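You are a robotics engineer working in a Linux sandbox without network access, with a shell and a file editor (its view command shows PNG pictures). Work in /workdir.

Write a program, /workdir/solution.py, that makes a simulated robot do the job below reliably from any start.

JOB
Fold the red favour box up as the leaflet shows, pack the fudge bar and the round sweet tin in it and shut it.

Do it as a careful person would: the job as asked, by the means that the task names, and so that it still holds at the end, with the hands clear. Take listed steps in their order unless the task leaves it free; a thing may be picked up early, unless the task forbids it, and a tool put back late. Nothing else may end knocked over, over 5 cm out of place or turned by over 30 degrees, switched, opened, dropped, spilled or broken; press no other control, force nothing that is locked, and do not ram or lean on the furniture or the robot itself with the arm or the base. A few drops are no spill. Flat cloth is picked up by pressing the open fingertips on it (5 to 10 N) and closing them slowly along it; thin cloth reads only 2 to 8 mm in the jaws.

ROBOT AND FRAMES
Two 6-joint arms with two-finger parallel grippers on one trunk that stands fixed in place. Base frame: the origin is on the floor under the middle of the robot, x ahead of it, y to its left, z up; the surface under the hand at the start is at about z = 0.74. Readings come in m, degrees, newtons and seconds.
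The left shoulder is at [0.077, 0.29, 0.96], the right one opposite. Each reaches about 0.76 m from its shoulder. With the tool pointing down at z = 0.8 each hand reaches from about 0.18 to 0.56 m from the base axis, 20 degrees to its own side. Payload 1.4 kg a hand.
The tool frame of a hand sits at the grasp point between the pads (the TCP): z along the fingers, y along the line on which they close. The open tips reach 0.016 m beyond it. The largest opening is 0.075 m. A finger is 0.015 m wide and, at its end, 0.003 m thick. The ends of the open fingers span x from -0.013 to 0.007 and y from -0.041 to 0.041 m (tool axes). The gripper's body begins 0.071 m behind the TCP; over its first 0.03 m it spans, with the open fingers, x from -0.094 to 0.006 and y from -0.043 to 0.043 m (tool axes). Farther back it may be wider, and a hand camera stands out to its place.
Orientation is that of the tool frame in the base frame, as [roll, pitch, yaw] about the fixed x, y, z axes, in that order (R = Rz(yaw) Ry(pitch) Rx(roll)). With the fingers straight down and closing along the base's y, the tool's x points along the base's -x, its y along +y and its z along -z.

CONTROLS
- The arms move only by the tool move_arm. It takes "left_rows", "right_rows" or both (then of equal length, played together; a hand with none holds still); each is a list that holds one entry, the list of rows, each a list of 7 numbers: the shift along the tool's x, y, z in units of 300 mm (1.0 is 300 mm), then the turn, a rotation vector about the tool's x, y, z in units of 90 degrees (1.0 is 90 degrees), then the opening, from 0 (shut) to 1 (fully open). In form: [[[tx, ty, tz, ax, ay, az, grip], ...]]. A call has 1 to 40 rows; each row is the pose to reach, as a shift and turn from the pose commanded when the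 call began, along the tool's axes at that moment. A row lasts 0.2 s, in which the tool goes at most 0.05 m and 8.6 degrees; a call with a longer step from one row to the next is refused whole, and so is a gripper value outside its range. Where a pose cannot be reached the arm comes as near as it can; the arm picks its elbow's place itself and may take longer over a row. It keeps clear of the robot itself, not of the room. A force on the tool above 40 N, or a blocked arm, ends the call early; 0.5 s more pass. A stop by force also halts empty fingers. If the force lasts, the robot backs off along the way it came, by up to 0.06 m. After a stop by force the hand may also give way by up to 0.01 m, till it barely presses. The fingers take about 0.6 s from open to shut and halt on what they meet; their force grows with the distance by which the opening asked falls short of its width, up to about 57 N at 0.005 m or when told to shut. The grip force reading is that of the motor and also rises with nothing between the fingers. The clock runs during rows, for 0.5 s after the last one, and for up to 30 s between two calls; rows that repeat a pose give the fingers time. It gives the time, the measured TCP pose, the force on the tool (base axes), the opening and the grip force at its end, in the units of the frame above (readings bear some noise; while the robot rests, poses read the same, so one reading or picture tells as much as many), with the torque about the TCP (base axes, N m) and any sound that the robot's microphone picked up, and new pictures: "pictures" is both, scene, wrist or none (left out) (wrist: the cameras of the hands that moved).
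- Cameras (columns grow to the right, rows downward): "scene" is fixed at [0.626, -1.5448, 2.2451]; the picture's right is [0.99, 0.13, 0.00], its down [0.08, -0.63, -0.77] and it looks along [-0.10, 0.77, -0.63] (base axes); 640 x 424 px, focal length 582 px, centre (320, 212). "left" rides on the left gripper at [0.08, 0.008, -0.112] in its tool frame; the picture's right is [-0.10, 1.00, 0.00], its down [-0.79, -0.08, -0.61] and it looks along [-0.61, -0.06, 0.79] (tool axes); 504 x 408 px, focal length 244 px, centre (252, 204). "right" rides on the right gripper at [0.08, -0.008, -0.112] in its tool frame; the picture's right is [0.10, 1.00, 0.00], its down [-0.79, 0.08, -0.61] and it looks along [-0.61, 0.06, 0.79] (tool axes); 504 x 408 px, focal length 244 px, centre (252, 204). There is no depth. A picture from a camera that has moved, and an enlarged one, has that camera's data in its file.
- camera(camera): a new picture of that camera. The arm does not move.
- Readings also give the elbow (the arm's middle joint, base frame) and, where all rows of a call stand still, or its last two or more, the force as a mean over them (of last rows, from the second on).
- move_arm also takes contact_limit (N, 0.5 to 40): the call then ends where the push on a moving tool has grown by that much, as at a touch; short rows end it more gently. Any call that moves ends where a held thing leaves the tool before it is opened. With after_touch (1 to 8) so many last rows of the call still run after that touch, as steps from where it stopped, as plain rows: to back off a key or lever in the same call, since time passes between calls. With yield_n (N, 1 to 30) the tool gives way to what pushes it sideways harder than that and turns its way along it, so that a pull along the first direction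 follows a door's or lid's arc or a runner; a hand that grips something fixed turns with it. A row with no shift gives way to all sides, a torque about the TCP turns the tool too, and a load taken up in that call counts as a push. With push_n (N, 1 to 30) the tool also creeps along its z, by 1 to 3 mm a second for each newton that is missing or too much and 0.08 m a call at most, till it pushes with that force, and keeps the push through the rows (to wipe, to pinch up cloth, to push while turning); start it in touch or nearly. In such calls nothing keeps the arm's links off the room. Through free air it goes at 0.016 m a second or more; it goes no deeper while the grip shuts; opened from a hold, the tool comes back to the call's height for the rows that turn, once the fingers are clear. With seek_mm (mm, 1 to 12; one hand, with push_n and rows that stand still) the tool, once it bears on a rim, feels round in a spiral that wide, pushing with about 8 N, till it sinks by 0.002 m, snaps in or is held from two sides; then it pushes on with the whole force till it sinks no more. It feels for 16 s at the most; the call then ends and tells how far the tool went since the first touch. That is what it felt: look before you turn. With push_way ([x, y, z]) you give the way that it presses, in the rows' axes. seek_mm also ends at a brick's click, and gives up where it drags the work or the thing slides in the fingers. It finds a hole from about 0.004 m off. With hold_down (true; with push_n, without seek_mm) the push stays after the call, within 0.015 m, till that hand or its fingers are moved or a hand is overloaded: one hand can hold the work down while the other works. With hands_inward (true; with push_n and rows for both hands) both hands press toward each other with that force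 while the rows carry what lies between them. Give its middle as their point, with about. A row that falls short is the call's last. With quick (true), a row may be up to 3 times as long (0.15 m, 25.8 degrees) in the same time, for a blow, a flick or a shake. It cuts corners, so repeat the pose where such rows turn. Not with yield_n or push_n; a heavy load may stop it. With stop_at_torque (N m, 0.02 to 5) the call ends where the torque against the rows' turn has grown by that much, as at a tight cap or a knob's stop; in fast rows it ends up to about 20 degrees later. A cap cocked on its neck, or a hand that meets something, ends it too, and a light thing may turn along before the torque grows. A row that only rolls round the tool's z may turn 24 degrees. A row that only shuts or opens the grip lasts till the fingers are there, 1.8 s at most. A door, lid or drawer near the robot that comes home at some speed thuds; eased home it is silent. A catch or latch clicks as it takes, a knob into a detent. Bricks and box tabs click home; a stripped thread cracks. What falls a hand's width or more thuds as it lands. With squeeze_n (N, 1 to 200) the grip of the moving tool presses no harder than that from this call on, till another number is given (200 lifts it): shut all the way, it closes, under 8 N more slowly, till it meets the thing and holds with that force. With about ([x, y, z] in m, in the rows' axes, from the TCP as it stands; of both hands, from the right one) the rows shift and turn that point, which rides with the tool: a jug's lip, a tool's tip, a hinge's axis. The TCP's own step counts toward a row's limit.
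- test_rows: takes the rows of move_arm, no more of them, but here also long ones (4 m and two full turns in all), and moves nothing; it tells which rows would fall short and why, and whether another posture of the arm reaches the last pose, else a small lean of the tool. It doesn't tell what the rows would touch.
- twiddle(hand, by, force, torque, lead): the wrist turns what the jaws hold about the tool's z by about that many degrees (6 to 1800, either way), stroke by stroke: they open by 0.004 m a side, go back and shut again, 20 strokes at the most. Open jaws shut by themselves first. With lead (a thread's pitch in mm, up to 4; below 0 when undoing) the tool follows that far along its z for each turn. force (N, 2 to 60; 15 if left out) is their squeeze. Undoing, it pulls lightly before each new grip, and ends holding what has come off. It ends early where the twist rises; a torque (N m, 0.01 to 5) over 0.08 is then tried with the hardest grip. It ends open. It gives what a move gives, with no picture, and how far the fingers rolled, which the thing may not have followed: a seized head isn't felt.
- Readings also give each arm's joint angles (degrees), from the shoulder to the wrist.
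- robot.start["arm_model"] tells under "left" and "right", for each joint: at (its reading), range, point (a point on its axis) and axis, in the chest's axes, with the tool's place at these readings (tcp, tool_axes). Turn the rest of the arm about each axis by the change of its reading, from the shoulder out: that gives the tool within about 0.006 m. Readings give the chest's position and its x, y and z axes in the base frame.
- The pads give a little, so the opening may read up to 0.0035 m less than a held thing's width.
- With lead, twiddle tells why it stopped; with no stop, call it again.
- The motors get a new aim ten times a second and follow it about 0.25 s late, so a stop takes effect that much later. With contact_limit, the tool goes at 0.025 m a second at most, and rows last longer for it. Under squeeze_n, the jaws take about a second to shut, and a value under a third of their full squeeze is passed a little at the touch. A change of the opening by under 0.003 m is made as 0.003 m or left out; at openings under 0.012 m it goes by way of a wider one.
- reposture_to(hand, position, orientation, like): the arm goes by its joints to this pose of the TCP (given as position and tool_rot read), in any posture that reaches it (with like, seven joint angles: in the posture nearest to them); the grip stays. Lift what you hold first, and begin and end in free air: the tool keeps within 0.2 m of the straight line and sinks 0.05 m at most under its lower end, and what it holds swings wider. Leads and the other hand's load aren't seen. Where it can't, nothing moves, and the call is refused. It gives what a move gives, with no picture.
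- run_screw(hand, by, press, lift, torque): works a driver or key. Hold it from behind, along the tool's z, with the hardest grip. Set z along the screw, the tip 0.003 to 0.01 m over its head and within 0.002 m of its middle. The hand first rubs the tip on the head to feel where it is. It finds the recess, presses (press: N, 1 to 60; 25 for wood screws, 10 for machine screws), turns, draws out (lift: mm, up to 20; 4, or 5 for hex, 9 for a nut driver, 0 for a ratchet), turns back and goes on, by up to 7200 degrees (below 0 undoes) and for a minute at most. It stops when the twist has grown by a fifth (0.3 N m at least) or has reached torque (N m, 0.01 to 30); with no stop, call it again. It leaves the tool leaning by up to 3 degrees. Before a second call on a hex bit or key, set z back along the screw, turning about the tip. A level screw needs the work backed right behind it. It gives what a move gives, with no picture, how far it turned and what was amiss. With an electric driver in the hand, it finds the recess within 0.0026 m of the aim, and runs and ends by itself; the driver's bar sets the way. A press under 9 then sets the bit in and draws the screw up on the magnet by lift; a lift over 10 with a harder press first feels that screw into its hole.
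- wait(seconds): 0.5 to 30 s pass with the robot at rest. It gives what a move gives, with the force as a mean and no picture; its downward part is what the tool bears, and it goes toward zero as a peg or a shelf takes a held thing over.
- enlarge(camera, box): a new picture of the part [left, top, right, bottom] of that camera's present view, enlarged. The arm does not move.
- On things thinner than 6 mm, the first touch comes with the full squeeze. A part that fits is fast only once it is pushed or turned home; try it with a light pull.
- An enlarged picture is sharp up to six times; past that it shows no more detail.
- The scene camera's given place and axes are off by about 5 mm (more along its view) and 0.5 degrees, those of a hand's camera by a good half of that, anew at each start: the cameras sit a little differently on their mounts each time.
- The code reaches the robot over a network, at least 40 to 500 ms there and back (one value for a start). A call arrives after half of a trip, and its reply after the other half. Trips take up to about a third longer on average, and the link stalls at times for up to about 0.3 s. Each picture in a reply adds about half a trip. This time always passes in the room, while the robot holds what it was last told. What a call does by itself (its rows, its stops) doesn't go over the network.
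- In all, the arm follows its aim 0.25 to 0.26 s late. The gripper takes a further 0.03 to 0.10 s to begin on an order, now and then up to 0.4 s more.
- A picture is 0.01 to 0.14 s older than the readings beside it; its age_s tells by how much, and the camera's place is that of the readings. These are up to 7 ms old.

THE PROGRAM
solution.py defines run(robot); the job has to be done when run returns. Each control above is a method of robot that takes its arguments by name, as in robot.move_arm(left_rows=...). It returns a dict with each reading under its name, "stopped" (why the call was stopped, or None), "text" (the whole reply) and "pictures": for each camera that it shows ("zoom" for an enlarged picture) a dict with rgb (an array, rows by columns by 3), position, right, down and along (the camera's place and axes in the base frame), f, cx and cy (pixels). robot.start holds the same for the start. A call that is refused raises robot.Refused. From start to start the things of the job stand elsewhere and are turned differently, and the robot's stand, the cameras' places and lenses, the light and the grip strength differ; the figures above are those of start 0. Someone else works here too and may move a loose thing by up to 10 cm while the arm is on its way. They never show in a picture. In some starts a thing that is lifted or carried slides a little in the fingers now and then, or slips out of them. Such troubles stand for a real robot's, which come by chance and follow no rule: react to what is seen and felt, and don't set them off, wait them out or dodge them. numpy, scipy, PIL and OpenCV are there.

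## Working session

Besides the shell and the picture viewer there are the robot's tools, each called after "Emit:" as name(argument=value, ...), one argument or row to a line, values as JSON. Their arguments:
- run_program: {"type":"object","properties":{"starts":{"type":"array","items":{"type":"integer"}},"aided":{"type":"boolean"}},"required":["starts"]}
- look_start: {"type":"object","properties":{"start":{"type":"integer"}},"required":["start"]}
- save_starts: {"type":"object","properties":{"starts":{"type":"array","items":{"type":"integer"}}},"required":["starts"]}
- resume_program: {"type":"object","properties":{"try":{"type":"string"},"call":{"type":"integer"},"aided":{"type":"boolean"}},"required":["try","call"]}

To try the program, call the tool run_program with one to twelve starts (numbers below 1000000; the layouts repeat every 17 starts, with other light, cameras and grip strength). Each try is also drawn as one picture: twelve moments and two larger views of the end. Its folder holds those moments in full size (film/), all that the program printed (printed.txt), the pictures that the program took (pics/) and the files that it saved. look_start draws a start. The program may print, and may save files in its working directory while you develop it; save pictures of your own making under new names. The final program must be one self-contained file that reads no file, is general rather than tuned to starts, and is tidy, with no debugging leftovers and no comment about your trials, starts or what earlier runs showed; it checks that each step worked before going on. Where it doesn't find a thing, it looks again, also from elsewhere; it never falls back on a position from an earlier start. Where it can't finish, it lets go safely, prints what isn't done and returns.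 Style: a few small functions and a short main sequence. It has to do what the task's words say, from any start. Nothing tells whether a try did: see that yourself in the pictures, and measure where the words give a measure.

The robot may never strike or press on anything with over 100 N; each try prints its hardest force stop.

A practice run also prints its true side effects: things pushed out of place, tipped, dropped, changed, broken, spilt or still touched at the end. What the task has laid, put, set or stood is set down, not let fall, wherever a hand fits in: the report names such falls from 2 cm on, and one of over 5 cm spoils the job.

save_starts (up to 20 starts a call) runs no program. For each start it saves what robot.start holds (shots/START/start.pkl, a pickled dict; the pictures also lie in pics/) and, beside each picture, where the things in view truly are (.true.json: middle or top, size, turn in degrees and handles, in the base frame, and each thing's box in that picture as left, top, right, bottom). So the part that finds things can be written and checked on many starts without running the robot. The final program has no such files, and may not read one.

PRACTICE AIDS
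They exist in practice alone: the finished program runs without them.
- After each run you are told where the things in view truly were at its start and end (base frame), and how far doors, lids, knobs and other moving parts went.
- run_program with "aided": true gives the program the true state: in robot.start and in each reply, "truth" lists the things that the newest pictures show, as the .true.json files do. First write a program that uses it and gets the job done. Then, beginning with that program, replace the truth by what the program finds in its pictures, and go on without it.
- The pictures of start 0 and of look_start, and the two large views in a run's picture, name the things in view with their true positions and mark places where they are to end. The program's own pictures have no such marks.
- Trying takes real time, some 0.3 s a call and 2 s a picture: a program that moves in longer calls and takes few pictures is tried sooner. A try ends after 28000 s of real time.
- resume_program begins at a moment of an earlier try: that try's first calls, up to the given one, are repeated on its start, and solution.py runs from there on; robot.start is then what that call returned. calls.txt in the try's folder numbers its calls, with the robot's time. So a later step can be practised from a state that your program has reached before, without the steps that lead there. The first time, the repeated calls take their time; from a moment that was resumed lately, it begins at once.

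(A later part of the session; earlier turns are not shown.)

```bash
cd /workdir/dev; cat > /tmp/e.py <<'E'
from ed import *
fn('d','''
    def locate(self, name, view, eye, centre, reach):
        """Find a thing within reach of this place, on the board or beside it."""
        grid, camera = level_grid(centre, reach, 0.0015), eye[:3, 3]
        sides = SIZES[name][2] * (camera - centre)[:2] / (camera[2] - TABLE) * (name == "fudge bar")
        score, top = best_outline(name, bright_rims(view, eye, name, grid), grid, sides)
        self.debug = score
        if score < 0.0:
            raise Failed(f"the {name} is not to be seen")
        on_board = name != "board" and self.gap_to("board", top[:3, 3]) < SIZES[name][2] + 0.002
        level = TABLE + on_board * SIZES["board"][2] + SIZES[name][2]
        top[:3, 3] += (top[:3, 3] - camera) * (level - top[2, 3]) / (top[2, 3] - camera[2])
        self.things[name] = top

    def gap(self, points):
        """How far these points are from what is on the table."""
        return np.min([self.to_tall[cell_of(points)] + 0.2 * (points[..., 2] - TABLE),
                       *(self.gap_to(name, points) for name in self.things)], 0)
''','gap')
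sub('d','''self.gap_to("board", top[:3, 3]) < SIZES[name][2] + 0.002''','''self.gap_to("board", np.r_[top[:2, 3], TABLE + 0.001]) < 0''')
sub('c','self.rig.room.gap(balls)]','balls[:, 2] - TABLE, self.rig.room.gap(balls)]')
E
PYTHONPATH=. python3 /tmp/e.py; cat > t.py <<'E'
from ld import *
R=pickle.load(open('/tmp/rooms.pkl','rb'))
for s in R:
    room=Room();room.__dict__.update(R[s]);r=None
    if s==2:
        for k,f in enumerate(looks(f'051_start{s}')[:8]): r=replay(f,r,**({} if k else dict(first=1,ranges=[(.35,180)])))
        st,t,V=r.st,r.tracker,r.V
    else: st,t,V=load(looks(f'051_start{s}')[7])
    v=V[2];eye=t.camera(v,t.state);o=''
    for n,tn in(('board','sweets parts board'),('fudge bar','fudge bar'),('sweet tin','round sweet tin')):
        room.locate(n,v,eye,room.things['board'][:3,3]+(n!='board')*SIZES[n]*Z,.2);sc=room.debug;T=room.things[n];x=st['T'].get(tn)
        o+=f' | {sc:.2f}'
        if x: o+=f" {(T[:2,3]-x['centre'][:2])*1000} {(turn_of(T)[2]-x['yaw']+90)%180-90:.0f}"
        g=level_grid(T[:3,3],.2,.0015);rims=bright_rims(v,eye,n,g)*(room.gap_to(n,g)>.008);o+=f' 2nd {best_outline(n,rims,g)[0]:.2f}'
        if x: room.things[n]=pose(np.add(x['centre'],SIZES[n]*Z/2),x['yaw']*Z)
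    print(s,o)
pickle.dump(R,open('/tmp/rooms.pkl','wb'))
E
time python3 t.py; sed -n 320,328p old/exp_old.py; grep -h -A12 "plan.*fudge\|fudge" ../runs/04[3-9]*/log.txt | cut -c1-140 | head -14
```

```text
0  | 0.52 2nd 0.07 | 0.77 [6. 1.] -2 2nd 0.45 | 0.80 [5.5 0. ] -82 2nd 0.56
2  | 0.54 2nd 0.12 | 0.70 [-2. -4.] -1 2nd 0.42 | 0.81 [-4.5 -3.5] 47 2nd 0.57
3  | 0.43 [-1.  0.] 1 2nd 0.02 | 0.45 [84.7 80.4] -7 2nd 0.49 | 0.47 [-1.3  3.9] 57 2nd 0.37
5  | 0.70 [ 0.5 -2. ] 0 2nd 0.19 | 0.81 [ 5.6 -1.2] 0 2nd 0.53 | 0.61 [ 4.6 -1. ] -2 2nd 0.54
7  | 0.52 2nd 0.08 | 0.75 [1. 0.] -2 2nd 0.58 | 0.60 [0.5 0. ] -34 2nd 0.56
8  | 0.61 [-0.5 -0.5] -1 2nd 0.17 | 0.72 [7.1 0.7] -1 2nd 0.48 | 0.85 [1.9 1.3] -61 2nd 0.62
10  | 0.56 2nd 0.09 | 0.66 [ 2.  -1.5] -1 2nd 0.52 | 0.73 [ 2. -1.] -25 2nd 0.46
11  | 0.51 [-4.  2.] 0 2nd 0.26 | 0.64 [-0.9  0.9] -2 2nd 0.45 | 0.51 [89.6 47. ] 52 2nd 0.46
12  | 0.64 [ 0.5 -3.5] 0 2nd 0.20 | 0.86 [ 4.5 -5.6] 2 2nd 0.48 | 0.61 [37.1 93.9] 36 2nd 0.52
13  | 0.55 [-4. -3.] 0 2nd 0.17 | 0.74 [4.5 0.3] 0 2nd 0.46 | 0.60 [ 0.4 -0.8] 30 2nd 0.56
15  | 0.40 2nd 0.12 | 0.83 [ 3. -8.] 0 2nd 0.43 | 0.76 [ 2. -7.] -12 2nd 0.56
16  | 0.53 [-3.5  0. ] -1 2nd 0.23 | 0.47 [0.1 0.6] -1 2nd 0.54 | 0.71 [ 0.6 -0.1] 9 2nd 0.42
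def pack(a,name,spot,axes,squeeze,opening):
    rig=a.rig;t=DEV['T'][name];p=np.r_[t['centre'][:2]+DEV['off'],TABLE+.014];P=rig.panels();q=apply(rig.box,(*spot,.0064))
    A=np.concatenate([closing_along(spin(Z,t['yaw']+k)[:3,1])[::2] for k in axes]);A=A[A[:,2,2]<-cos(41)];turns=spin(Z,np.arange(-90,91,15))
    pick=a.strain(Step(tips_at(p,A),P,0*Z,JAWS))[1].sum(0)
    put=np.array([sum(a.strain(Step(tips_at(q+h*Z,R@A),P,0*Z,opening))[1].sum(0) for h in(0,.08)) for R in turns])
    i,j=np.unravel_index((pick+put).argmin(),put.shape);T,U=tips_at(p,A[j]),tips_at(q,turns[i]@A[j]);print('pack',pick[j].round(),put[i,j].round(),-U[:3,2]@rig.box[:3,:3],U[:3,1]@rig.box[:3,:3])
    a.travel(pose(.05*Z)@T);a.trim();a.move([T]);a.trim();a.move([T,T],jaws=0,squeeze_n=squeeze);show(a,'picked')
    V=pose(.09*Z-.06*rig.box[:3,1])@U;a.move([pose(.06*Z)@T,pose(.16*rig.box[:3,0])@V,V,pose(.08*Z)@U],pace=.03);a.trim();a.move([U],force=-2*Z);show(a,'put');a.move([U,U,pose(.085*Z)@U],jaws=opening,squeeze_n=200);look(a);show(a)
    print(apply(inv(tbox()),DEV['T'][name]['centre'])*1000)
real	0m34.875s
user	0m34.242s
sys	0m0.591s
```

```bash
cd /workdir/dev; cat > t2.py <<'E'
from ld import *
I=[];J=[]
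for s in (0,3,5,7,11,12,13,16):
    st,t,V=load(looks(f'051_start{s}')[7]);v=V[2];eye=t.camera(v,t.state)
    g=level_grid(np.mean([st['T'][n]['centre'] for n in('fudge bar','round sweet tin')],0)+.01*Z,.11,.001)
    P=apply(inv(eye),g);I.append(sample(v.rgb,v.project(P))*(.5+.5*v.shows(P))[...,None])
grid(I,4,scale=1.5)
E
python3 t2.py
```

```text
(no output)
```

View /workdir/pics/z.png

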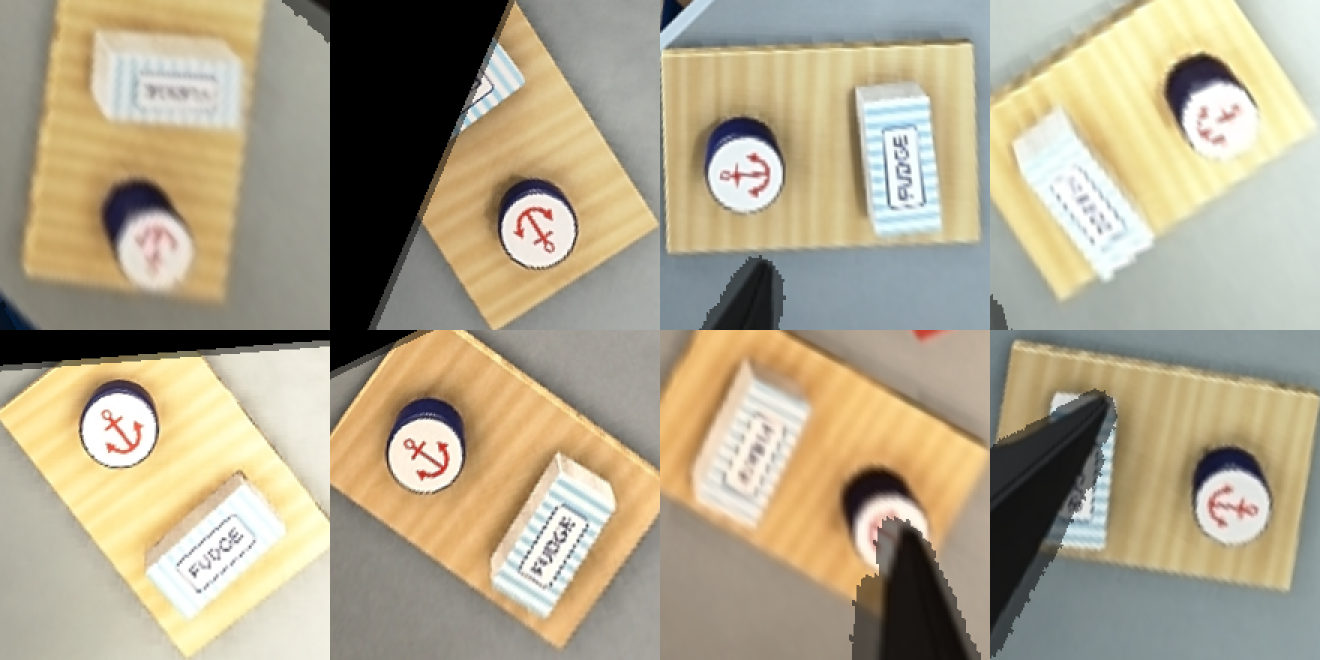

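```bash
cd /workdir/dev; cat > /tmp/e.py <<'E'
from ed import *
fn('d','''
def slopes(image):
    """An image's gradients, with all clear edges about equally strong."""
    slope = np.nan_to_num(np.gradient(image))
    return slope / (norm(slope, axis=0) + 0.02)


def bright_rims(image):
    """A map that is positive on the bright side of edges and negative on their dark side."""
    return -sum(np.gradient(slope, axis=axis) for axis, slope in enumerate(slopes(image)))
''','bright_rims')
fn('d','''
def best_outline(name, rims, grid, sides=(0, 0), printed=0):
    """How well a thing fits maps of bright rims and of print at best, and the pose of its top there."""
    cell, fits = grid[1, 0, 0] - grid[0, 0, 0], []
    half = int(SIZES[name].max() / cell) + 5

    def sum_within(corners, image):
        outline = cv2.convexHull(np.int32(16 * (corners[:, ::-1] / cell + half)))
        return cv2.filter2D(image, -1, cv2.fillConvexPoly(np.zeros((2 * half + 1,) * 2), outline, 1, shift=4))

    for yaw in range(0, 180, 180 if name == "sweet tin" else 2):
        top = (LABEL if name == "sweet tin" else CORNERS) * SIZES[name][:2] @ spin(Z, -yaw)[:2, :2]
        length, area = cv2.arcLength(np.float32(top / cell), True), cv2.contourArea(np.float32(top / cell))
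        score = (sum_within(top, (1 - SIDE_SHADE[name]) * rims / length + printed / area)
                 + sum_within(np.r_[top, top + sides], SIDE_SHADE[name] * rims / length))
        fits.append((score.max(), pose(grid.reshape(-1, 3)[score.argmax()], yaw * Z)))
    return max(fits, key=lambda fit: fit[0])
''')
fn('d','''
def rectify(view, eye, image, grid):
    """The image's values at these points of the room; NaN where the view does not show them."""
    points = apply(inv(eye), grid)
    values = sample(image, view.project(points))
    values[~view.shows(points)] = np.nan
    return values


def log_colours(view, blur):
    return np.log(cv2.GaussianBlur(np.float32(view.rgb), (0, 0), blur) + 20)
''')
sub('d','CIRCLE = np.array([(cos(angle), sin(angle)) for angle in range(0, 360, 10)]) / 2','LABEL = 0.46 * np.array([(cos(angle), sin(angle)) for angle in range(0, 360, 10)])')
sub('d','CORNERS = np','SIDE_SHADE = {"board": 1, "fudge bar": 0.5, "sweet tin": -0.7}\nCORNERS = np')
sub('d','rgb = np.log(cv2.GaussianBlur(np.float32(view.rgb), (0, 0), 1.5) + 20)','rgb = log_colours(view, 1.5)')
sub('d','bright_rims(view, eye, "board", PLAN + SIZES["board"] * Z)','bright_rims(rectify(view, eye, rgb[..., 1] - rgb[..., 2], PLAN + SIZES["board"] * Z))')
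sub('d','''        sides = SIZES[name][2] * (camera - centre)[:2] / (camera[2] - TABLE) * (name == "fudge bar")
        score, top = best_outline(name, bright_rims(view, eye, name, grid), grid, sides)
''','''        sides = SIZES[name][2] * (camera - centre)[:2] / (camera[2] - TABLE)
        red, green, blue = np.moveaxis(rectify(view, eye, log_colours(view, 0.8), grid), 2, 0)
        shade, printed = (green - blue, 0.6) if name == "board" else (blue, norm(slopes(red), axis=0))
        score, top = best_outline(name, bright_rims(shade), grid, sides, printed)
''')
E
PYTHONPATH=. python3 /tmp/e.py; cat > t.py <<'E'
from ld import *
R=pickle.load(open('/tmp/rooms.pkl','rb'))
for s in R:
    room=Room();room.__dict__.update(R[s]);r=None
    if s==2: continue
    st,t,V=load(looks(f'051_start{s}')[7])
    v=V[2];eye=t.camera(v,t.state);o=''
    for n,tn in(('board',''),('fudge bar','fudge bar'),('sweet tin','round sweet tin')):
        c=room.things['board'][:3,3]+(n!='board')*SIZES[n]*Z;t.hide_robot(v)
        room.locate(n,v,eye,c,.2);room.locate(n,v,eye,room.things[n][:3,3],.15);sc=room.debug;T=room.things[n];x=st['T'].get(tn)
        o+=f' | {sc:.2f}'
        if x: o+=f" {(T[:2,3]-x['centre'][:2]-t.state[:2]+st['T']['red favour box']['centre'][:2])*1000} {(turn_of(T)[2]-x['yaw']+90)%180-90:.0f}"
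        p=apply(inv(eye),T[:3,3]);cv2.circle(v.cover,v.project(p).astype(int).tolist(),int(.05*v.focal/p[2]),0,-1);room.locate(n,v,eye,c,.2);o+=f' 2nd {room.debug:.2f}'*bool(x)
        room.things[n]=pose(np.add(x['centre'],SIZES[n]*Z/2),x['yaw']*Z) if x else T
    print(s,o)
E
time python3 t.py
```

```text
0  | 1.23 | 1.18 [0.4 0.9] -2 2nd 0.86 | 2.00 [-0.1 -0.1] -82 2nd 1.21
3  | 1.04 | 0.81 [104.4  47.7] -7 2nd 0.65 | 1.87 [-1.1 -1.8] 57 2nd 0.83
5  | 1.33 | 1.47 [ 1.4 -0.4] 0 2nd 1.35 | 1.95 [ 0.4 -0.4] -2 2nd 1.56
7  | 1.17 | 1.19 [ 3.  -0.5] -2 2nd 0.87 | 1.86 [-0.5 -2. ] -34 2nd 1.09
8  | 1.26 | 1.22 [-130.9 -228.2] -65 2nd 1.25 | 1.92 [-0.3  0.8] -61 2nd 1.71
10  | 1.21 | 1.21 [0.7 0.8] -1 2nd 0.96 | 2.11 [ 0.7 -0.2] -25 2nd 1.11
11  | 1.11 | 1.17 [3.4 1.4] -2 2nd 0.88 | 1.68 [0.9 0.9] 52 2nd 1.42
12  | 1.28 | 1.52 [ 2.2 -0.4] 0 2nd 0.97 | 1.88 [1.7 0.1] 36 2nd 1.57
13  | 1.20 | 1.26 [1.5 0.3] 2 2nd 0.98 | 1.62 [-2.5 -0.7] 30 2nd 1.34
15  | 1.04 | 1.42 [ 0.4 -1.6] 0 2nd 0.96 | 2.09 [-0.6 -0.6] -12 2nd 1.23
16  | 1.18 | 0.91 [ -5.1 110. ] -5 2nd 0.80 | 2.12 [-0.1 -0. ] 9 2nd 1.11
real	1m0.747s
user	1m0.430s
sys	0m0.312s
```

```bash
cd /workdir/dev; ls; wc src/*; cat src/a_geom.py
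```

```text
base.py
dbg.py
dry.py
ed.py
exp.py
go.py
harness.py
last.sh
lay.py
ld.py
map.py
mapshow.py
old
rect.py
rm.py
sim.py
src
t.py
t2.py
util.py
v1.py
  227  1378  9524 src/a_geom.py
  268  1771 14377 src/b_vision.py
  249  1382 12152 src/c_motion.py
  124   821  6555 src/d_room.py
  139   721  6512 src/e_rig.py
  151   900  7004 src/f_handling.py
  273  1762 13350 src/g_folding.py
 1431  8735 69474 total
"""Fold the red favour box as its leaflet shows, pack the fudge and the tin, and shut it.

Lengths are in metres and angles in degrees. Poses are 4 x 4 matrices. The box frame lies in the
middle of the floor panel, with x to the box's right, y toward the lid and z up.
"""
import re
from typing import NamedTuple

import cv2
import numpy as np
from numpy.linalg import inv, norm
from scipy import ndimage
from scipy.spatial.distance import cdist
from scipy.spatial.transform import Rotation

TABLE = 0.74
CARD = 0.0028
TIP = 0.016
JAWS = 0.075
X, Y, Z = np.eye(3)
RANDOM = np.random.default_rng(0)


class Failed(Exception):
    """A step did not work."""


# ---------------------------------------------------------------- poses

def sin(angle):
    return np.sin(np.radians(angle))


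def cos(angle):
    return np.cos(np.radians(angle))


def bearing(y, x):
    return np.degrees(np.arctan2(y, x))


def mm(*lengths):
    return np.array(lengths) / 1000


def unit(v):
    return v / (norm(v, axis=-1, keepdims=True) + 1e-12)


def pose(place=(0, 0, 0), turn=(0, 0, 0)):
    """The pose, or array of poses, with this place and this rotation vector."""
    T = np.zeros((*np.broadcast(place, turn).shape[:-1], 4, 4)) + np.eye(4)
    if np.any(turn):
        T[..., :3, :3] = Rotation.from_rotvec(np.radians(turn)).as_matrix()
    T[..., :3, 3] = place
    return T


def spin(axis, angle):
    """The pose, or array of poses, that turns about this axis."""
    K = np.zeros((4, 4))
    K[:3, :3] = [(0, -axis[2], axis[1]), (axis[2], 0, -axis[0]), (-axis[1], axis[0], 0)]
    return np.eye(4) + np.multiply.outer(sin(angle), K) + np.multiply.outer(1 - cos(angle), K @ K)


def on_table(x, y, yaw):
    """The box's pose, or an array of poses, with its floor on the table."""
    return pose(np.stack([x, y, 0 * x + TABLE + CARD / 2], -1)) @ spin(Z, yaw)


def turn_of(T):
    return Rotation.from_matrix(T[:3, :3]).as_rotvec(degrees=True)


def apply(T, points):
    """Carry a point, or an array of points, by a pose or by each of an array of poses."""
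    shift = T[..., :3, 3] if np.ndim(points) == 1 else T[..., None, :3, 3]
    return np.asarray(points) @ np.swapaxes(T[..., :3, :3], -1, -2) + shift


def blend(A, B, share):
    T = A @ pose(turn=share * turn_of(inv(A) @ B))
    T[:3, 3] += share * (B - A)[:3, 3]
    return T


def hand_at(place, along, camera, point=(0, 0, TIP)):
    """The tool pose that has `point` at `place`, the fingers `along` and the camera on that side."""
    z = unit(np.array(along, float))
    y = unit(np.cross(z, camera))
    T = np.eye(4)
    T[:3, :3] = np.stack([np.cross(y, z), y, z], 1)
    T[:3, 3] = place - T[:3, :3] @ point
    return T


# ---------------------------------------------------------------- the arms' geometry

LINK_SHIFTS = [pose((x, 0, z)) for x, z in ((0, 0), (0.02, 0), (0, 0.264), (-0.06, 0.245), (0, 0.074), (0, 0))]
LINK_AXES = np.array([Z, Y, Y, Y, X, Z])
WRIST = np.array([-0.044, 0, -0.1663])
MASSES = np.array([0, 1.47, 0.98, 0.47, 0.4, 0.7])
CENTRES = np.array([(0, 0, 0), (0, 0, 0.132), (-0.054, 0, 0.122), (0.05, 0, 0.06), (0, 0, 0), (0, 0, 0.07)])
LOWEST = np.array([-140, -85, 20, -87, -87, -117])
HIGHEST = np.array([140, 115, 173, 87, 87, 117])
FOOT = {"left": np.array([0.06, 0.3, 0.96]), "right": np.array([0.06, -0.3, 0.96])}


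def link_poses(hand, joints):
    """The poses of the six joints and of the tool."""
    poses = [pose(FOOT[hand])]
    for shift, axis, angle in zip(LINK_SHIFTS, LINK_AXES, np.moveaxis(joints, -1, 0)):
        poses.append(poses[-1] @ shift @ spin(axis, angle))
    return np.stack(poses[1:] + [poses[-1] @ pose(-WRIST)], -3)


def joint_torques(links, point, force):
    """What a force on this point does about each joint."""
    axes = (links[..., :6, :3, :3] @ LINK_AXES[..., None])[..., 0]
    return (np.cross(point[..., None, :] - links[..., :6, :3, 3], force) * axes).sum(-1)


def joints_for(hand, T):
    """The joint angles that put the tool at T; out of reach the arm is left stretched."""
    x, y, z = np.moveaxis(apply(T, WRIST) - FOOT[hand], -1, 0)
    swing = bearing(y, x)
    R = spin(Z, -swing) @ T
    pitch = (bearing(R[..., 0, 2], R[..., 2, 2]) + 30) % 360 - 30
    lean, roll = bearing(-R[..., 1, 2], np.hypot(R[..., 1, 0], R[..., 1, 1])), bearing(R[..., 1, 0], R[..., 1, 1])
    out, up = np.hypot(x, y) - 0.02 - 0.074 * sin(pitch), z - 0.074 * cos(pitch)
    upper, fore = 0.264, np.hypot(0.06, 0.245)
    bend = np.degrees(np.arccos(np.clip((out**2 + up**2 - upper**2 - fore**2) / (2 * upper * fore), -1, 1)))
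    shoulder = bearing(out, up) - bearing(fore * sin(bend), upper + fore * cos(bend))
    elbow = bend + bearing(0.06, 0.245)
    return np.stack([swing, shoulder, elbow, pitch - shoulder - elbow, lean, roll], -1)


def true_links(hand, joints, errors):
    """Where the links are at these motor angles, given the errors of the foot, the joints and their sag."""
    links = link_poses(hand, joints)
    centres = (links[..., :6, :3, :3] @ CENTRES[..., None])[..., 0] + links[..., :6, :3, 3]
    load = MASSES @ np.tril(joint_torques(links[..., None, :, :, :], centres, -9.81 * Z))
    links = link_poses(hand, joints + errors[..., 6:12] + errors[..., 12:18] * load)
    return pose(FOOT[hand] + errors[..., :3], errors[..., 3:6])[..., None, :, :] @ pose(-FOOT[hand]) @ links


def hull_balls():
    """Balls that cover an arm: the link of each, how it moves with the jaws, its centre and its radius."""
    rods = [(1, 0, (0, 0, 150, 42), (0, 0, 264, 42)), (2, 0, (-60, 0, 40, 38), (-60, 0, 245, 38)),
            (3, 0, (-45, 0, 10, 34), (-60, 0, 74, 34)), (4, 0, (0, 0, -10, 33), (0, 0, 55, 33)),
            (6, 0, (0, 0, -112, 13), (60, 0, -112, 13)), (6, 0, (85, -4, -120, 26), (85, 4, -120, 26))]
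    rods += [(6, 0, (x, -29, -86, 16), (x, 29, -86, 16)) for x in (-8, -44, -80)]
    finger = [((3.5, 1, 9, 2.3), (3, 3, -10, 3.3)), ((-7, 1, 10, 2.3), (-25, 3, -10, 3.3)),
              ((2, 4, -16, 4), (-3, 10, -45, 9)), ((-30, 4, -16, 4), (-55, 10, -47, 9)),
              ((-9, 3, -10, 3.3), (-28, 10, -45, 9)), ((-4, 10, -60, 10), (-85, 10, -60, 10))]
    rods += [(6, side, *np.multiply(ends, (1, side, 1, 1))) for side in (1, -1) for ends in finger]
    balls = np.array([(link, side, *ball / 1000) for link, side, a, b in rods
                      for ball in np.linspace(a, b, 2 + int(1.1 * norm(np.subtract(a, b)) / (a[3] + b[3])))])
    return balls[:, 0].astype(int), balls[:, 1], balls[:, 2:5], balls[:, 5]


BALL_LINK, BALL_SIDE, BALL_CENTRE, BALL_RADIUS = hull_balls()
BALL_BERTH = np.where(BALL_LINK < 4, 0.024, 0.009)
BALL_MARGIN = np.where(BALL_SIDE, 0.2 * norm(BALL_CENTRE - TIP * Z, axis=1) - 0.001, 0.02).clip(max=0.02)


def hull(links, width):
    links = links[..., BALL_LINK, :3, :]
    return (links[..., :3] @ (BALL_CENTRE + np.outer(BALL_SIDE * width / 2, Y))[..., None])[..., 0] + links[..., 3]


# ---------------------------------------------------------------- the box's geometry

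class Panel(NamedTuple):
    parent: str
    hinge: np.ndarray
    outline: np.ndarray


def cut_panel(parent, at, outward, outline):
    """A panel of the flat blank (mm). Its hinge frame has x along the crease and y out over the panel."""
    y = np.array([*outward, 0.0])
    hinge = pose(mm(*at, 0))
    hinge[:3, :2] = np.stack([np.cross(y, Z), y], 1)
    corners = cv2.convexHull(np.float32(outline))[:, 0] / 1000
    return Panel(parent, hinge, np.c_[corners, np.zeros(len(corners))])


def cut_blank():
    def across(*half):
        return [(side * x, y) for x, y in half for side in (1, -1)]

    panels = {
        "floor": cut_panel(None, (0, 0), (0, 1), across((108.2, -66.5), (108.2, 66.5))),
        "front wall": cut_panel("floor", (0, -66.5), (0, -1), across((106.3, -66.5), (106.3, -131.4))),
        "back wall": cut_panel("floor", (0, 66.5), (0, 1), across((106.3, 66.5), (106.3, 131.4))),
        "lid": cut_panel("back wall", (0, 131.4), (0, 1), across((97.3, 131.4), (97.3, 260.7))),
        "tuck flap": cut_panel("lid", (0, 260.7), (0, 1), across(
            (92.5, 260.7), (92.5, 298), (89.6, 309), (81.5, 317), (70.5, 320))),
    }
    ear = [(105, 70), (163.5, 70), (167.4, 74), (167.4, 113), (142.6, 126.7), (105, 129.2)]
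    wing = [(97, 134.5), (107, 136.2), (115, 140), (124, 146.6), (136, 160.2), (153, 188.6), (153, 235), (97, 254.6)]
    for side, sign in (("right", 1), ("left", -1)):
        for name, parent, at, outline in (
                ("front ear", "front wall", (105, -66.5), [(x, -y) for x, y in ear]),
                ("back ear", "back wall", (105, 66.5), ear),
                ("outer wall", "floor", (108.2, 0), [(108.2, 68), (173.3, 68), (173.3, -68), (108.2, -68)]),
                ("wall top", f"{side} outer wall", (173.3, 0), [(173.3, 63.7), (180.2, 63.7), (180.2, -63.7), (173.3, -63.7)]),
                ("inner wall", f"{side} wall top", (180.2, 0), [(180.2, 63.7), (243.5, 60.6), (243.5, -60.6), (180.2, -63.7)]),
                ("lid wing", "lid", (97, 131.4), wing)):
            panels[f"{side} {name}"] = cut_panel(parent, (sign * at[0], at[1]), (sign, 0), np.array(outline) * (sign, 1))
    return panels


PANELS = cut_blank()
CREASES = list(PANELS)[1:]


def panel_poses(floor, angles):
    """For each panel, the pose that carries it from the flat blank to where it is."""
    poses = {"floor": floor}
    for name, angle in zip(CREASES, angles):
        parent, hinge, _ = PANELS[name]
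        poses[name] = poses[parent] @ hinge @ spin(X, angle) @ inv(hinge)
    return poses
```

```bash
cd /workdir/dev; cat src/b_vision.py
```

```text
# ---------------------------------------------------------------- seeing the box

SLIDE, TILT, ANGLES = [0, 1, 5], [2, 3, 4], slice(6, 22)
ERRORS = {"left": slice(22, 40), "right": slice(40, 58)}
JITTER = {"left": slice(58, 64), "right": slice(64, 70)}
MOUNT = {"left": slice(70, 76), "right": slice(76, 82), "scene": slice(82, 88)}
ERROR_SPREAD = np.r_[0.01, 0.005, 0.004, 0.4, 0.7, 0.3, [0.4] * 3, [2.5] * 3, 0.001, 0.05, 0.1, 0.4, 0.6, 0.001]
JITTER_SPREAD = np.repeat([0.0006, 0.13], 3)
MOUNT_SPREAD = np.repeat([0.003, 0.25], 3)
FINGER_OUTLINE = np.array([(7, 19, -43.3), (6.5, 7.5, -14.9), (6.1, 2.4, 13.3), (4.7, 2.2, 16), (3.6, 0.2, 16),
                           (-11.1, -0.1, 7.8), (-45.3, 1.6, -33.1)]) / 1000
BEAM_BALLS = np.linspace((0.09, -0.45, 0.88), (0.09, 0.45, 0.88), 25)


def dots_along(corners, spacing):
    """Evenly spaced points on a polyline, and its direction at each."""
    dots = [(a + (b - a) * (i + 0.5) / n, unit(b - a)) for a, b in zip(corners, corners[1:])
            for n in [max(1, round(norm(b - a) / spacing))] for i in range(n)]
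    return np.array(dots).transpose(1, 0, 2)


def beside(name, points):
    """How far these points of the flat blank lie outside a panel's outline."""
    outline = PANELS[name].outline
    out = unit((np.roll(outline, -1, 0) - outline) @ spin(Z, 90)[:3, :3])
    return (out @ np.swapaxes(points, -1, -2) - (outline * out).sum(1)[:, None]).max(-2)


def rim_of(name):
    """Points round a panel, the rim's direction at each, and whether it is a cut edge rather than a crease."""
    outline = PANELS[name].outline
    points, along = dots_along(np.r_[outline, outline[:1]], 0.008)
    joined = [other for other in PANELS if name == PANELS[other].parent or other == PANELS[name].parent]
    return points, along, np.all([beside(other, points + 0.001 * np.cross(along, Z)) > 0 for other in joined], 0)


RIMS = {name: rim_of(name) for name in PANELS}
RIM_PANEL = np.concatenate([[name] * len(rim[0]) for name, rim in RIMS.items()])
RIM_CUT = np.concatenate([rim[2] for rim in RIMS.values()])
FINGER_RIM = dots_along(FINGER_OUTLINE, 0.005)


def redness(rgb):
    r, g, b = np.moveaxis(rgb.astype(np.float32), -1, 0)
    return (r - g - np.maximum(g - b, 0)) / (r + g + 20)


def sample(image, pixels):
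    """The image's values at a two-dimensional array of pixels; NaN outside it."""
    return cv2.remap(np.float32(image), np.float32(pixels), None, cv2.INTER_LINEAR, borderValue=(np.nan,) * 3)


def box_rims(poses):
    """For panel poses in a camera's frame: points round the faces it sees, their directions and the faces' normals."""
    rims = []
    for name, T in poses.items():
        points, along, _ = RIMS[name]
        face = -np.sign((T[..., :3, 3] * T[..., :3, 2]).sum(-1))[..., None, None]
        normal = face * T[..., None, :3, 2] + 0 * points
        rims.append((apply(T, points) + normal * CARD / 2, face * (apply(T, along) - T[..., None, :3, 3]), normal))
    return [np.concatenate(part, -2) for part in zip(*rims)]


def cast_on_box(poses, rays):
    """How far along each ray the box lies, and whether it is red there: the lid's outside is not."""
    depth, red = np.full(rays.shape[:-1], np.inf), np.zeros(rays.shape[:-1], bool)
    for name, T in poses.items():
        eye, way = inv(T)[..., None, :3, 3], rays @ T[..., :3, :3]
        far = -eye[..., 2] / (way[..., 2] + 1e-12)
        hit = (far > 0) & (far < depth) & (beside(name, eye + way * far[..., None]) < 0)
        depth, red = np.where(hit, far, depth), np.where(hit, (name != "lid") | (eye[..., 2] > 0), red)
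    return depth, red


def edge_offsets(strength, steps):
    """Where each row of edge strengths peaks, and whether it has a clear peak."""
    strength = np.nan_to_num(strength).clip(0)
    peak = (strength * (1 - 0.5 * abs(steps) / abs(steps).max())).argmax(1)
    weight = strength**2 * (abs(np.arange(len(steps)) - peak[:, None]) <= 3)
    return weight @ steps / (weight.sum(1) + 1e-9), weight.max(1) > 6**2


class View:
    """A picture, with the motor angles and jaw widths of both arms when it was taken."""

    def __init__(self, camera, picture, arms):
        self.camera, self.arms = camera, arms
        self.rgb, self.focal = picture["rgb"], picture["f"]
        self.centre = np.array([picture["cx"], picture["cy"]]) - 0.5
        self.red = redness(cv2.GaussianBlur(self.rgb, (0, 0), 0.7)) > 0.2
        soft = cv2.GaussianBlur(np.float32(self.red), (0, 0), 1.5)
        outward = bearing(*np.gradient(-soft))
        border = self.red & ~ndimage.binary_erosion(self.red, border_value=1) & (soft > 0.4)
        self.to_border = np.array([cv2.distanceTransform(np.uint8(~border | (cos(outward - way) < cos(25))), cv2.DIST_L2, 3)
                                   for way in range(0, 360, 20)])
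        self.cover = np.full(self.red.shape, np.inf, np.float32)

    def project(self, points):
        return points[..., :2] / np.maximum(points[..., 2:], 0.005) * self.focal + self.centre

    def rays(self, pixels):
        return np.concatenate([(pixels - self.centre) / self.focal, np.ones_like(pixels[..., :1])], -1)

    def index(self, pixels):
        return tuple((pixels[..., 1 - i] + 0.5).clip(0, self.red.shape[i] - 1).astype(int) for i in (0, 1))

    def shows(self, points):
        """Whether these points (camera frame) are in the picture and not behind the robot."""
        return (points[..., 2] > 0.04) & (points[..., 2] < self.cover[self.index(self.project(points))])

    def draw_robot(self, balls, radii):
        self.cover[:] = np.inf
        for i in np.argsort(-balls[:, 2]):
            if balls[i, 2] > radii[i] + 0.01:
                size = self.focal * radii[i] * norm(balls[i]) / balls[i, 2]**2
                cv2.circle(self.cover, self.project(balls[i]).astype(int).tolist(), int(min(size, 150)), balls[i, 2], -1)
        cv2.rectangle(self.cover, (0, 0), self.red.shape[::-1], 0, 8)

    def edges(self, points, along):
        """The pixels of these rim points and the way out of the rim at each."""
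        pixels = self.project(points)
        return pixels, unit(self.project(points + 0.001 * along) - pixels) @ np.array([[0, 1], [-1, 0]])

    def due(self, poses):
        """The rim points that have to show as a border of red, and those of them that have red again beyond."""
        points, along, normal = box_rims(poses)
        pixels, out = self.edges(points, along)
        cut = ((self.project(points - normal * CARD) - pixels) * out).sum(-1)
        beyond, red_beyond = cast_on_box(poses, self.rays(pixels + (5 + cut.clip(0))[..., None] * out))
        within, red_within = cast_on_box(poses, self.rays(pixels + (cut - 2)[..., None] * out))
        plain = (np.minimum(within, beyond) > points[..., 2] - 0.008) & red_within & self.shows(points)
        return plain & (~red_beyond | RIM_CUT & (cut > 1.2)), red_beyond

    def support(self, points, along, tolerance):
        """How well the picture bears out each rim point, from 1 down to -1."""
        pixels, out = self.edges(points, along)
        reach = np.maximum(self.focal * tolerance / points[..., 2].clip(0.04), 2)
        way = np.round(bearing(out[..., 1], out[..., 0]) / 20).astype(int) % 18
        miss = self.to_border[(way, *self.index(pixels))].clip(max=1e4) / reach
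        filled = self.red[self.index(pixels - reach[..., None] * out)]
        return self.shows(points) * ((1 - miss**2).clip(-0.5) - 0.5 * ~filled)

    def match(self, pixels, out, red_beyond, reach):
        """Look within `reach` pixels of each rim point of the box, and then of the fingers, for the real edge."""
        steps, n = np.arange(-reach - 6, reach + 6.1, 0.5), len(red_beyond)
        rgb = sample(self.rgb, pixels[:, None] + steps[:, None] * out[:, None])
        red, level, chroma = redness(rgb), rgb[..., 0], rgb[..., 0] - rgb[..., 1]

        def at(values, shift):
            return values[:, 12 + shift:values.shape[1] - 12 + shift]

        leaves_card = (at(red, -4) > 0.2) & (at(level, 12) > 0.3 * at(level, -4))
        leaves_card[:n] &= red_beyond[:, None] | (at(red, 12)[:n] < 0.12)
        leaves_finger = (at(red, -5) < 0.2) & (at(level, 4) > 1.6 * at(level, -4))
        strength = np.r_[((at(chroma, -1) - at(chroma, 1)) * leaves_card)[:n],
                         ((at(level, 1) - at(level, -1)) * leaves_finger)[n:]]
        return edge_offsets(strength, steps[12:-12])


def floor_pose(state):
    return pose(state[..., :3]) @ spin(Z, state[..., 5]) @ spin(Y, state[..., 4]) @ spin(X, state[..., 3])


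class Tracker:
    """A Kalman filter for the box's pose, its crease angles and the errors of the arms and the cameras.

    It is fed with the edges of the box and of the fingers in the pictures.
    """

    def __init__(self, mounts):
        self.mounts, self.state = mounts, np.zeros(88)
        self.doubt = np.diag(np.r_[[1] * 22, ERROR_SPREAD, ERROR_SPREAD, JITTER_SPREAD, JITTER_SPREAD,
                                   MOUNT_SPREAD, MOUNT_SPREAD, 2.5 * MOUNT_SPREAD]**2)

    def links(self, hand, joints):
        return true_links(hand, joints, self.state[ERRORS[hand]])

    def reset(self, index, spread, value=None):
        """Forget what was known of these entries of the state."""
        index = np.arange(len(self.state))[index]
        self.doubt[index] = self.doubt[:, index] = 0
        self.doubt[index, index] = np.square(spread)
        if value is not None:
            self.state[index] = value

    def mount(self, view, state):
        return self.mounts[view.camera] @ pose(*np.split(state[..., MOUNT[view.camera]], 2, -1))

    def camera(self, view, state):
        if view.camera == "scene":
            return self.mount(view, state)
        tool = true_links(view.camera, view.arms[view.camera][0], state[..., ERRORS[view.camera]])[..., -1, :, :]
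        return tool @ pose(*np.split(state[..., JITTER[view.camera]], 2, -1)) @ self.mount(view, state)

    def hide_robot(self, view):
        balls = [hull(self.links(hand, joints), width) for hand, (joints, width) in view.arms.items()]
        radii = [BALL_RADIUS + (0.003 if hand == view.camera else 0.01) for hand in view.arms]
        view.draw_robot(apply(inv(self.camera(view, self.state)), np.vstack([*balls, BEAM_BALLS])),
                        np.hstack([*radii, np.full(len(BEAM_BALLS), 0.065)]))

    def panels_seen(self, view, state):
        return panel_poses(inv(self.camera(view, state)) @ floor_pose(state), state[..., ANGLES].T)

    def edges(self, view, state):
        """The pixels of the rims of the box and of the fingers, and the way out at each."""
        rims, T = [box_rims(self.panels_seen(view, state))[:2]], inv(self.mount(view, state))
        if view.camera != "scene" and view.arms[view.camera][1] > 0.07:
            for side in (1, -1):
                rims.append((apply(T, (FINGER_RIM[0] + view.arms[view.camera][1] / 2 * Y) * (1, side, 1)),
                             apply(T, side * FINGER_RIM[1] * (1, side, 1)) - T[..., None, :3, 3]))
        return view.edges(*(np.concatenate(part, -2) for part in zip(*rims)))

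    def search(self, views, state, index, spread, far):
        """The state with these entries changed to what fits the pictures best; `spread` moves the rims about so `far`."""
        rims = []
        for view in views:
            poses = self.panels_seen(view, state)
            points, along = (part[view.due(poses)[0]][::2] for part in box_rims(poses)[:2])
            rims.append((view, apply(inv(poses["floor"]), points), along @ poses["floor"][:3, :3]))

        def scores(states, tolerance):
            return sum(view.support(apply(T, points), apply(T, along) - T[:, None, :3, 3], tolerance).sum(1)
                       for view, points, along in rims for T in [inv(self.camera(view, states)) @ floor_pose(states)])

        best, reach = state[None], far
        for tolerance in [t for t in (0.03, 0.015, 0.008) if t < far] + [0.004]:
            count = int(np.clip(24 * (reach / tolerance)**3, 400, 40000))
            states = best[np.arange(count) % len(best)]
            states[len(best):, index] += RANDOM.uniform(-1, 1, (count - len(best), 3)) * spread * reach / far
            merits = np.concatenate([scores(part, tolerance) for part in np.array_split(states, count // 400)])
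            best, reach = states[np.argsort(-merits, kind="stable")[:8]], 0.8 * tolerance
        return best[0]

    def scan(self, views, state, crease):
        """The state with this crease at the angle that fits the pictures best."""
        index = ANGLES.start + CREASES.index(crease)
        change = np.r_[0, np.arange(0, 125, 3) - state[index]]
        states = state + np.outer(change, np.eye(len(state))[index])
        score = -np.minimum((change / 8)**2, 5)
        for view in views:
            poses = self.panels_seen(view, states)
            score += (view.support(*box_rims(poses)[:2], 0.004) * view.due(poses)[0]).sum(1)
        return states[score.argmax()]

    def measure(self, view, state, reach):
        """The edges' offsets from where they are due, their slopes by the state, and the rim points due and found."""
        due, red_beyond = view.due(self.panels_seen(view, state))
        pixels, out = self.edges(view, state + 1e-5 * np.eye(len(state) + 1, len(state), -1))
        offset, seen = view.match(pixels[0], out[0], red_beyond, reach)
        seen[:len(due)] &= due
        slopes = ((pixels[1:, seen] - pixels[0, seen]) * out[0, seen]).sum(2).T / 1e-5
        return offset[seen], slopes, due[None], (seen & (abs(offset) < 2))[None, :len(due)]

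    def fit(self, views, guess):
        """The state near `guess` that fits the pictures, its covariance, and the rim points due and found in each."""
        state, prior = guess, inv(self.doubt)
        guess = np.r_[guess[:ANGLES.stop], self.state[ANGLES.stop:]]
        for reach in (14, 8, 4, 3, 3):
            offset, J, due, found = map(np.concatenate, zip(*(self.measure(view, state, reach) for view in views)))
            step = np.zeros(len(state))
            for _ in range(4):
                weight = 1 / (1 + (reach / 4)**2 + 3 * (offset - J @ step)**2)
                doubt = inv(prior + J.T * weight @ J)
                step = doubt @ (J.T @ (weight * offset) + prior @ (guess - state))
            state = state + step
        return state, doubt, due.sum(1), found.sum(1)
```

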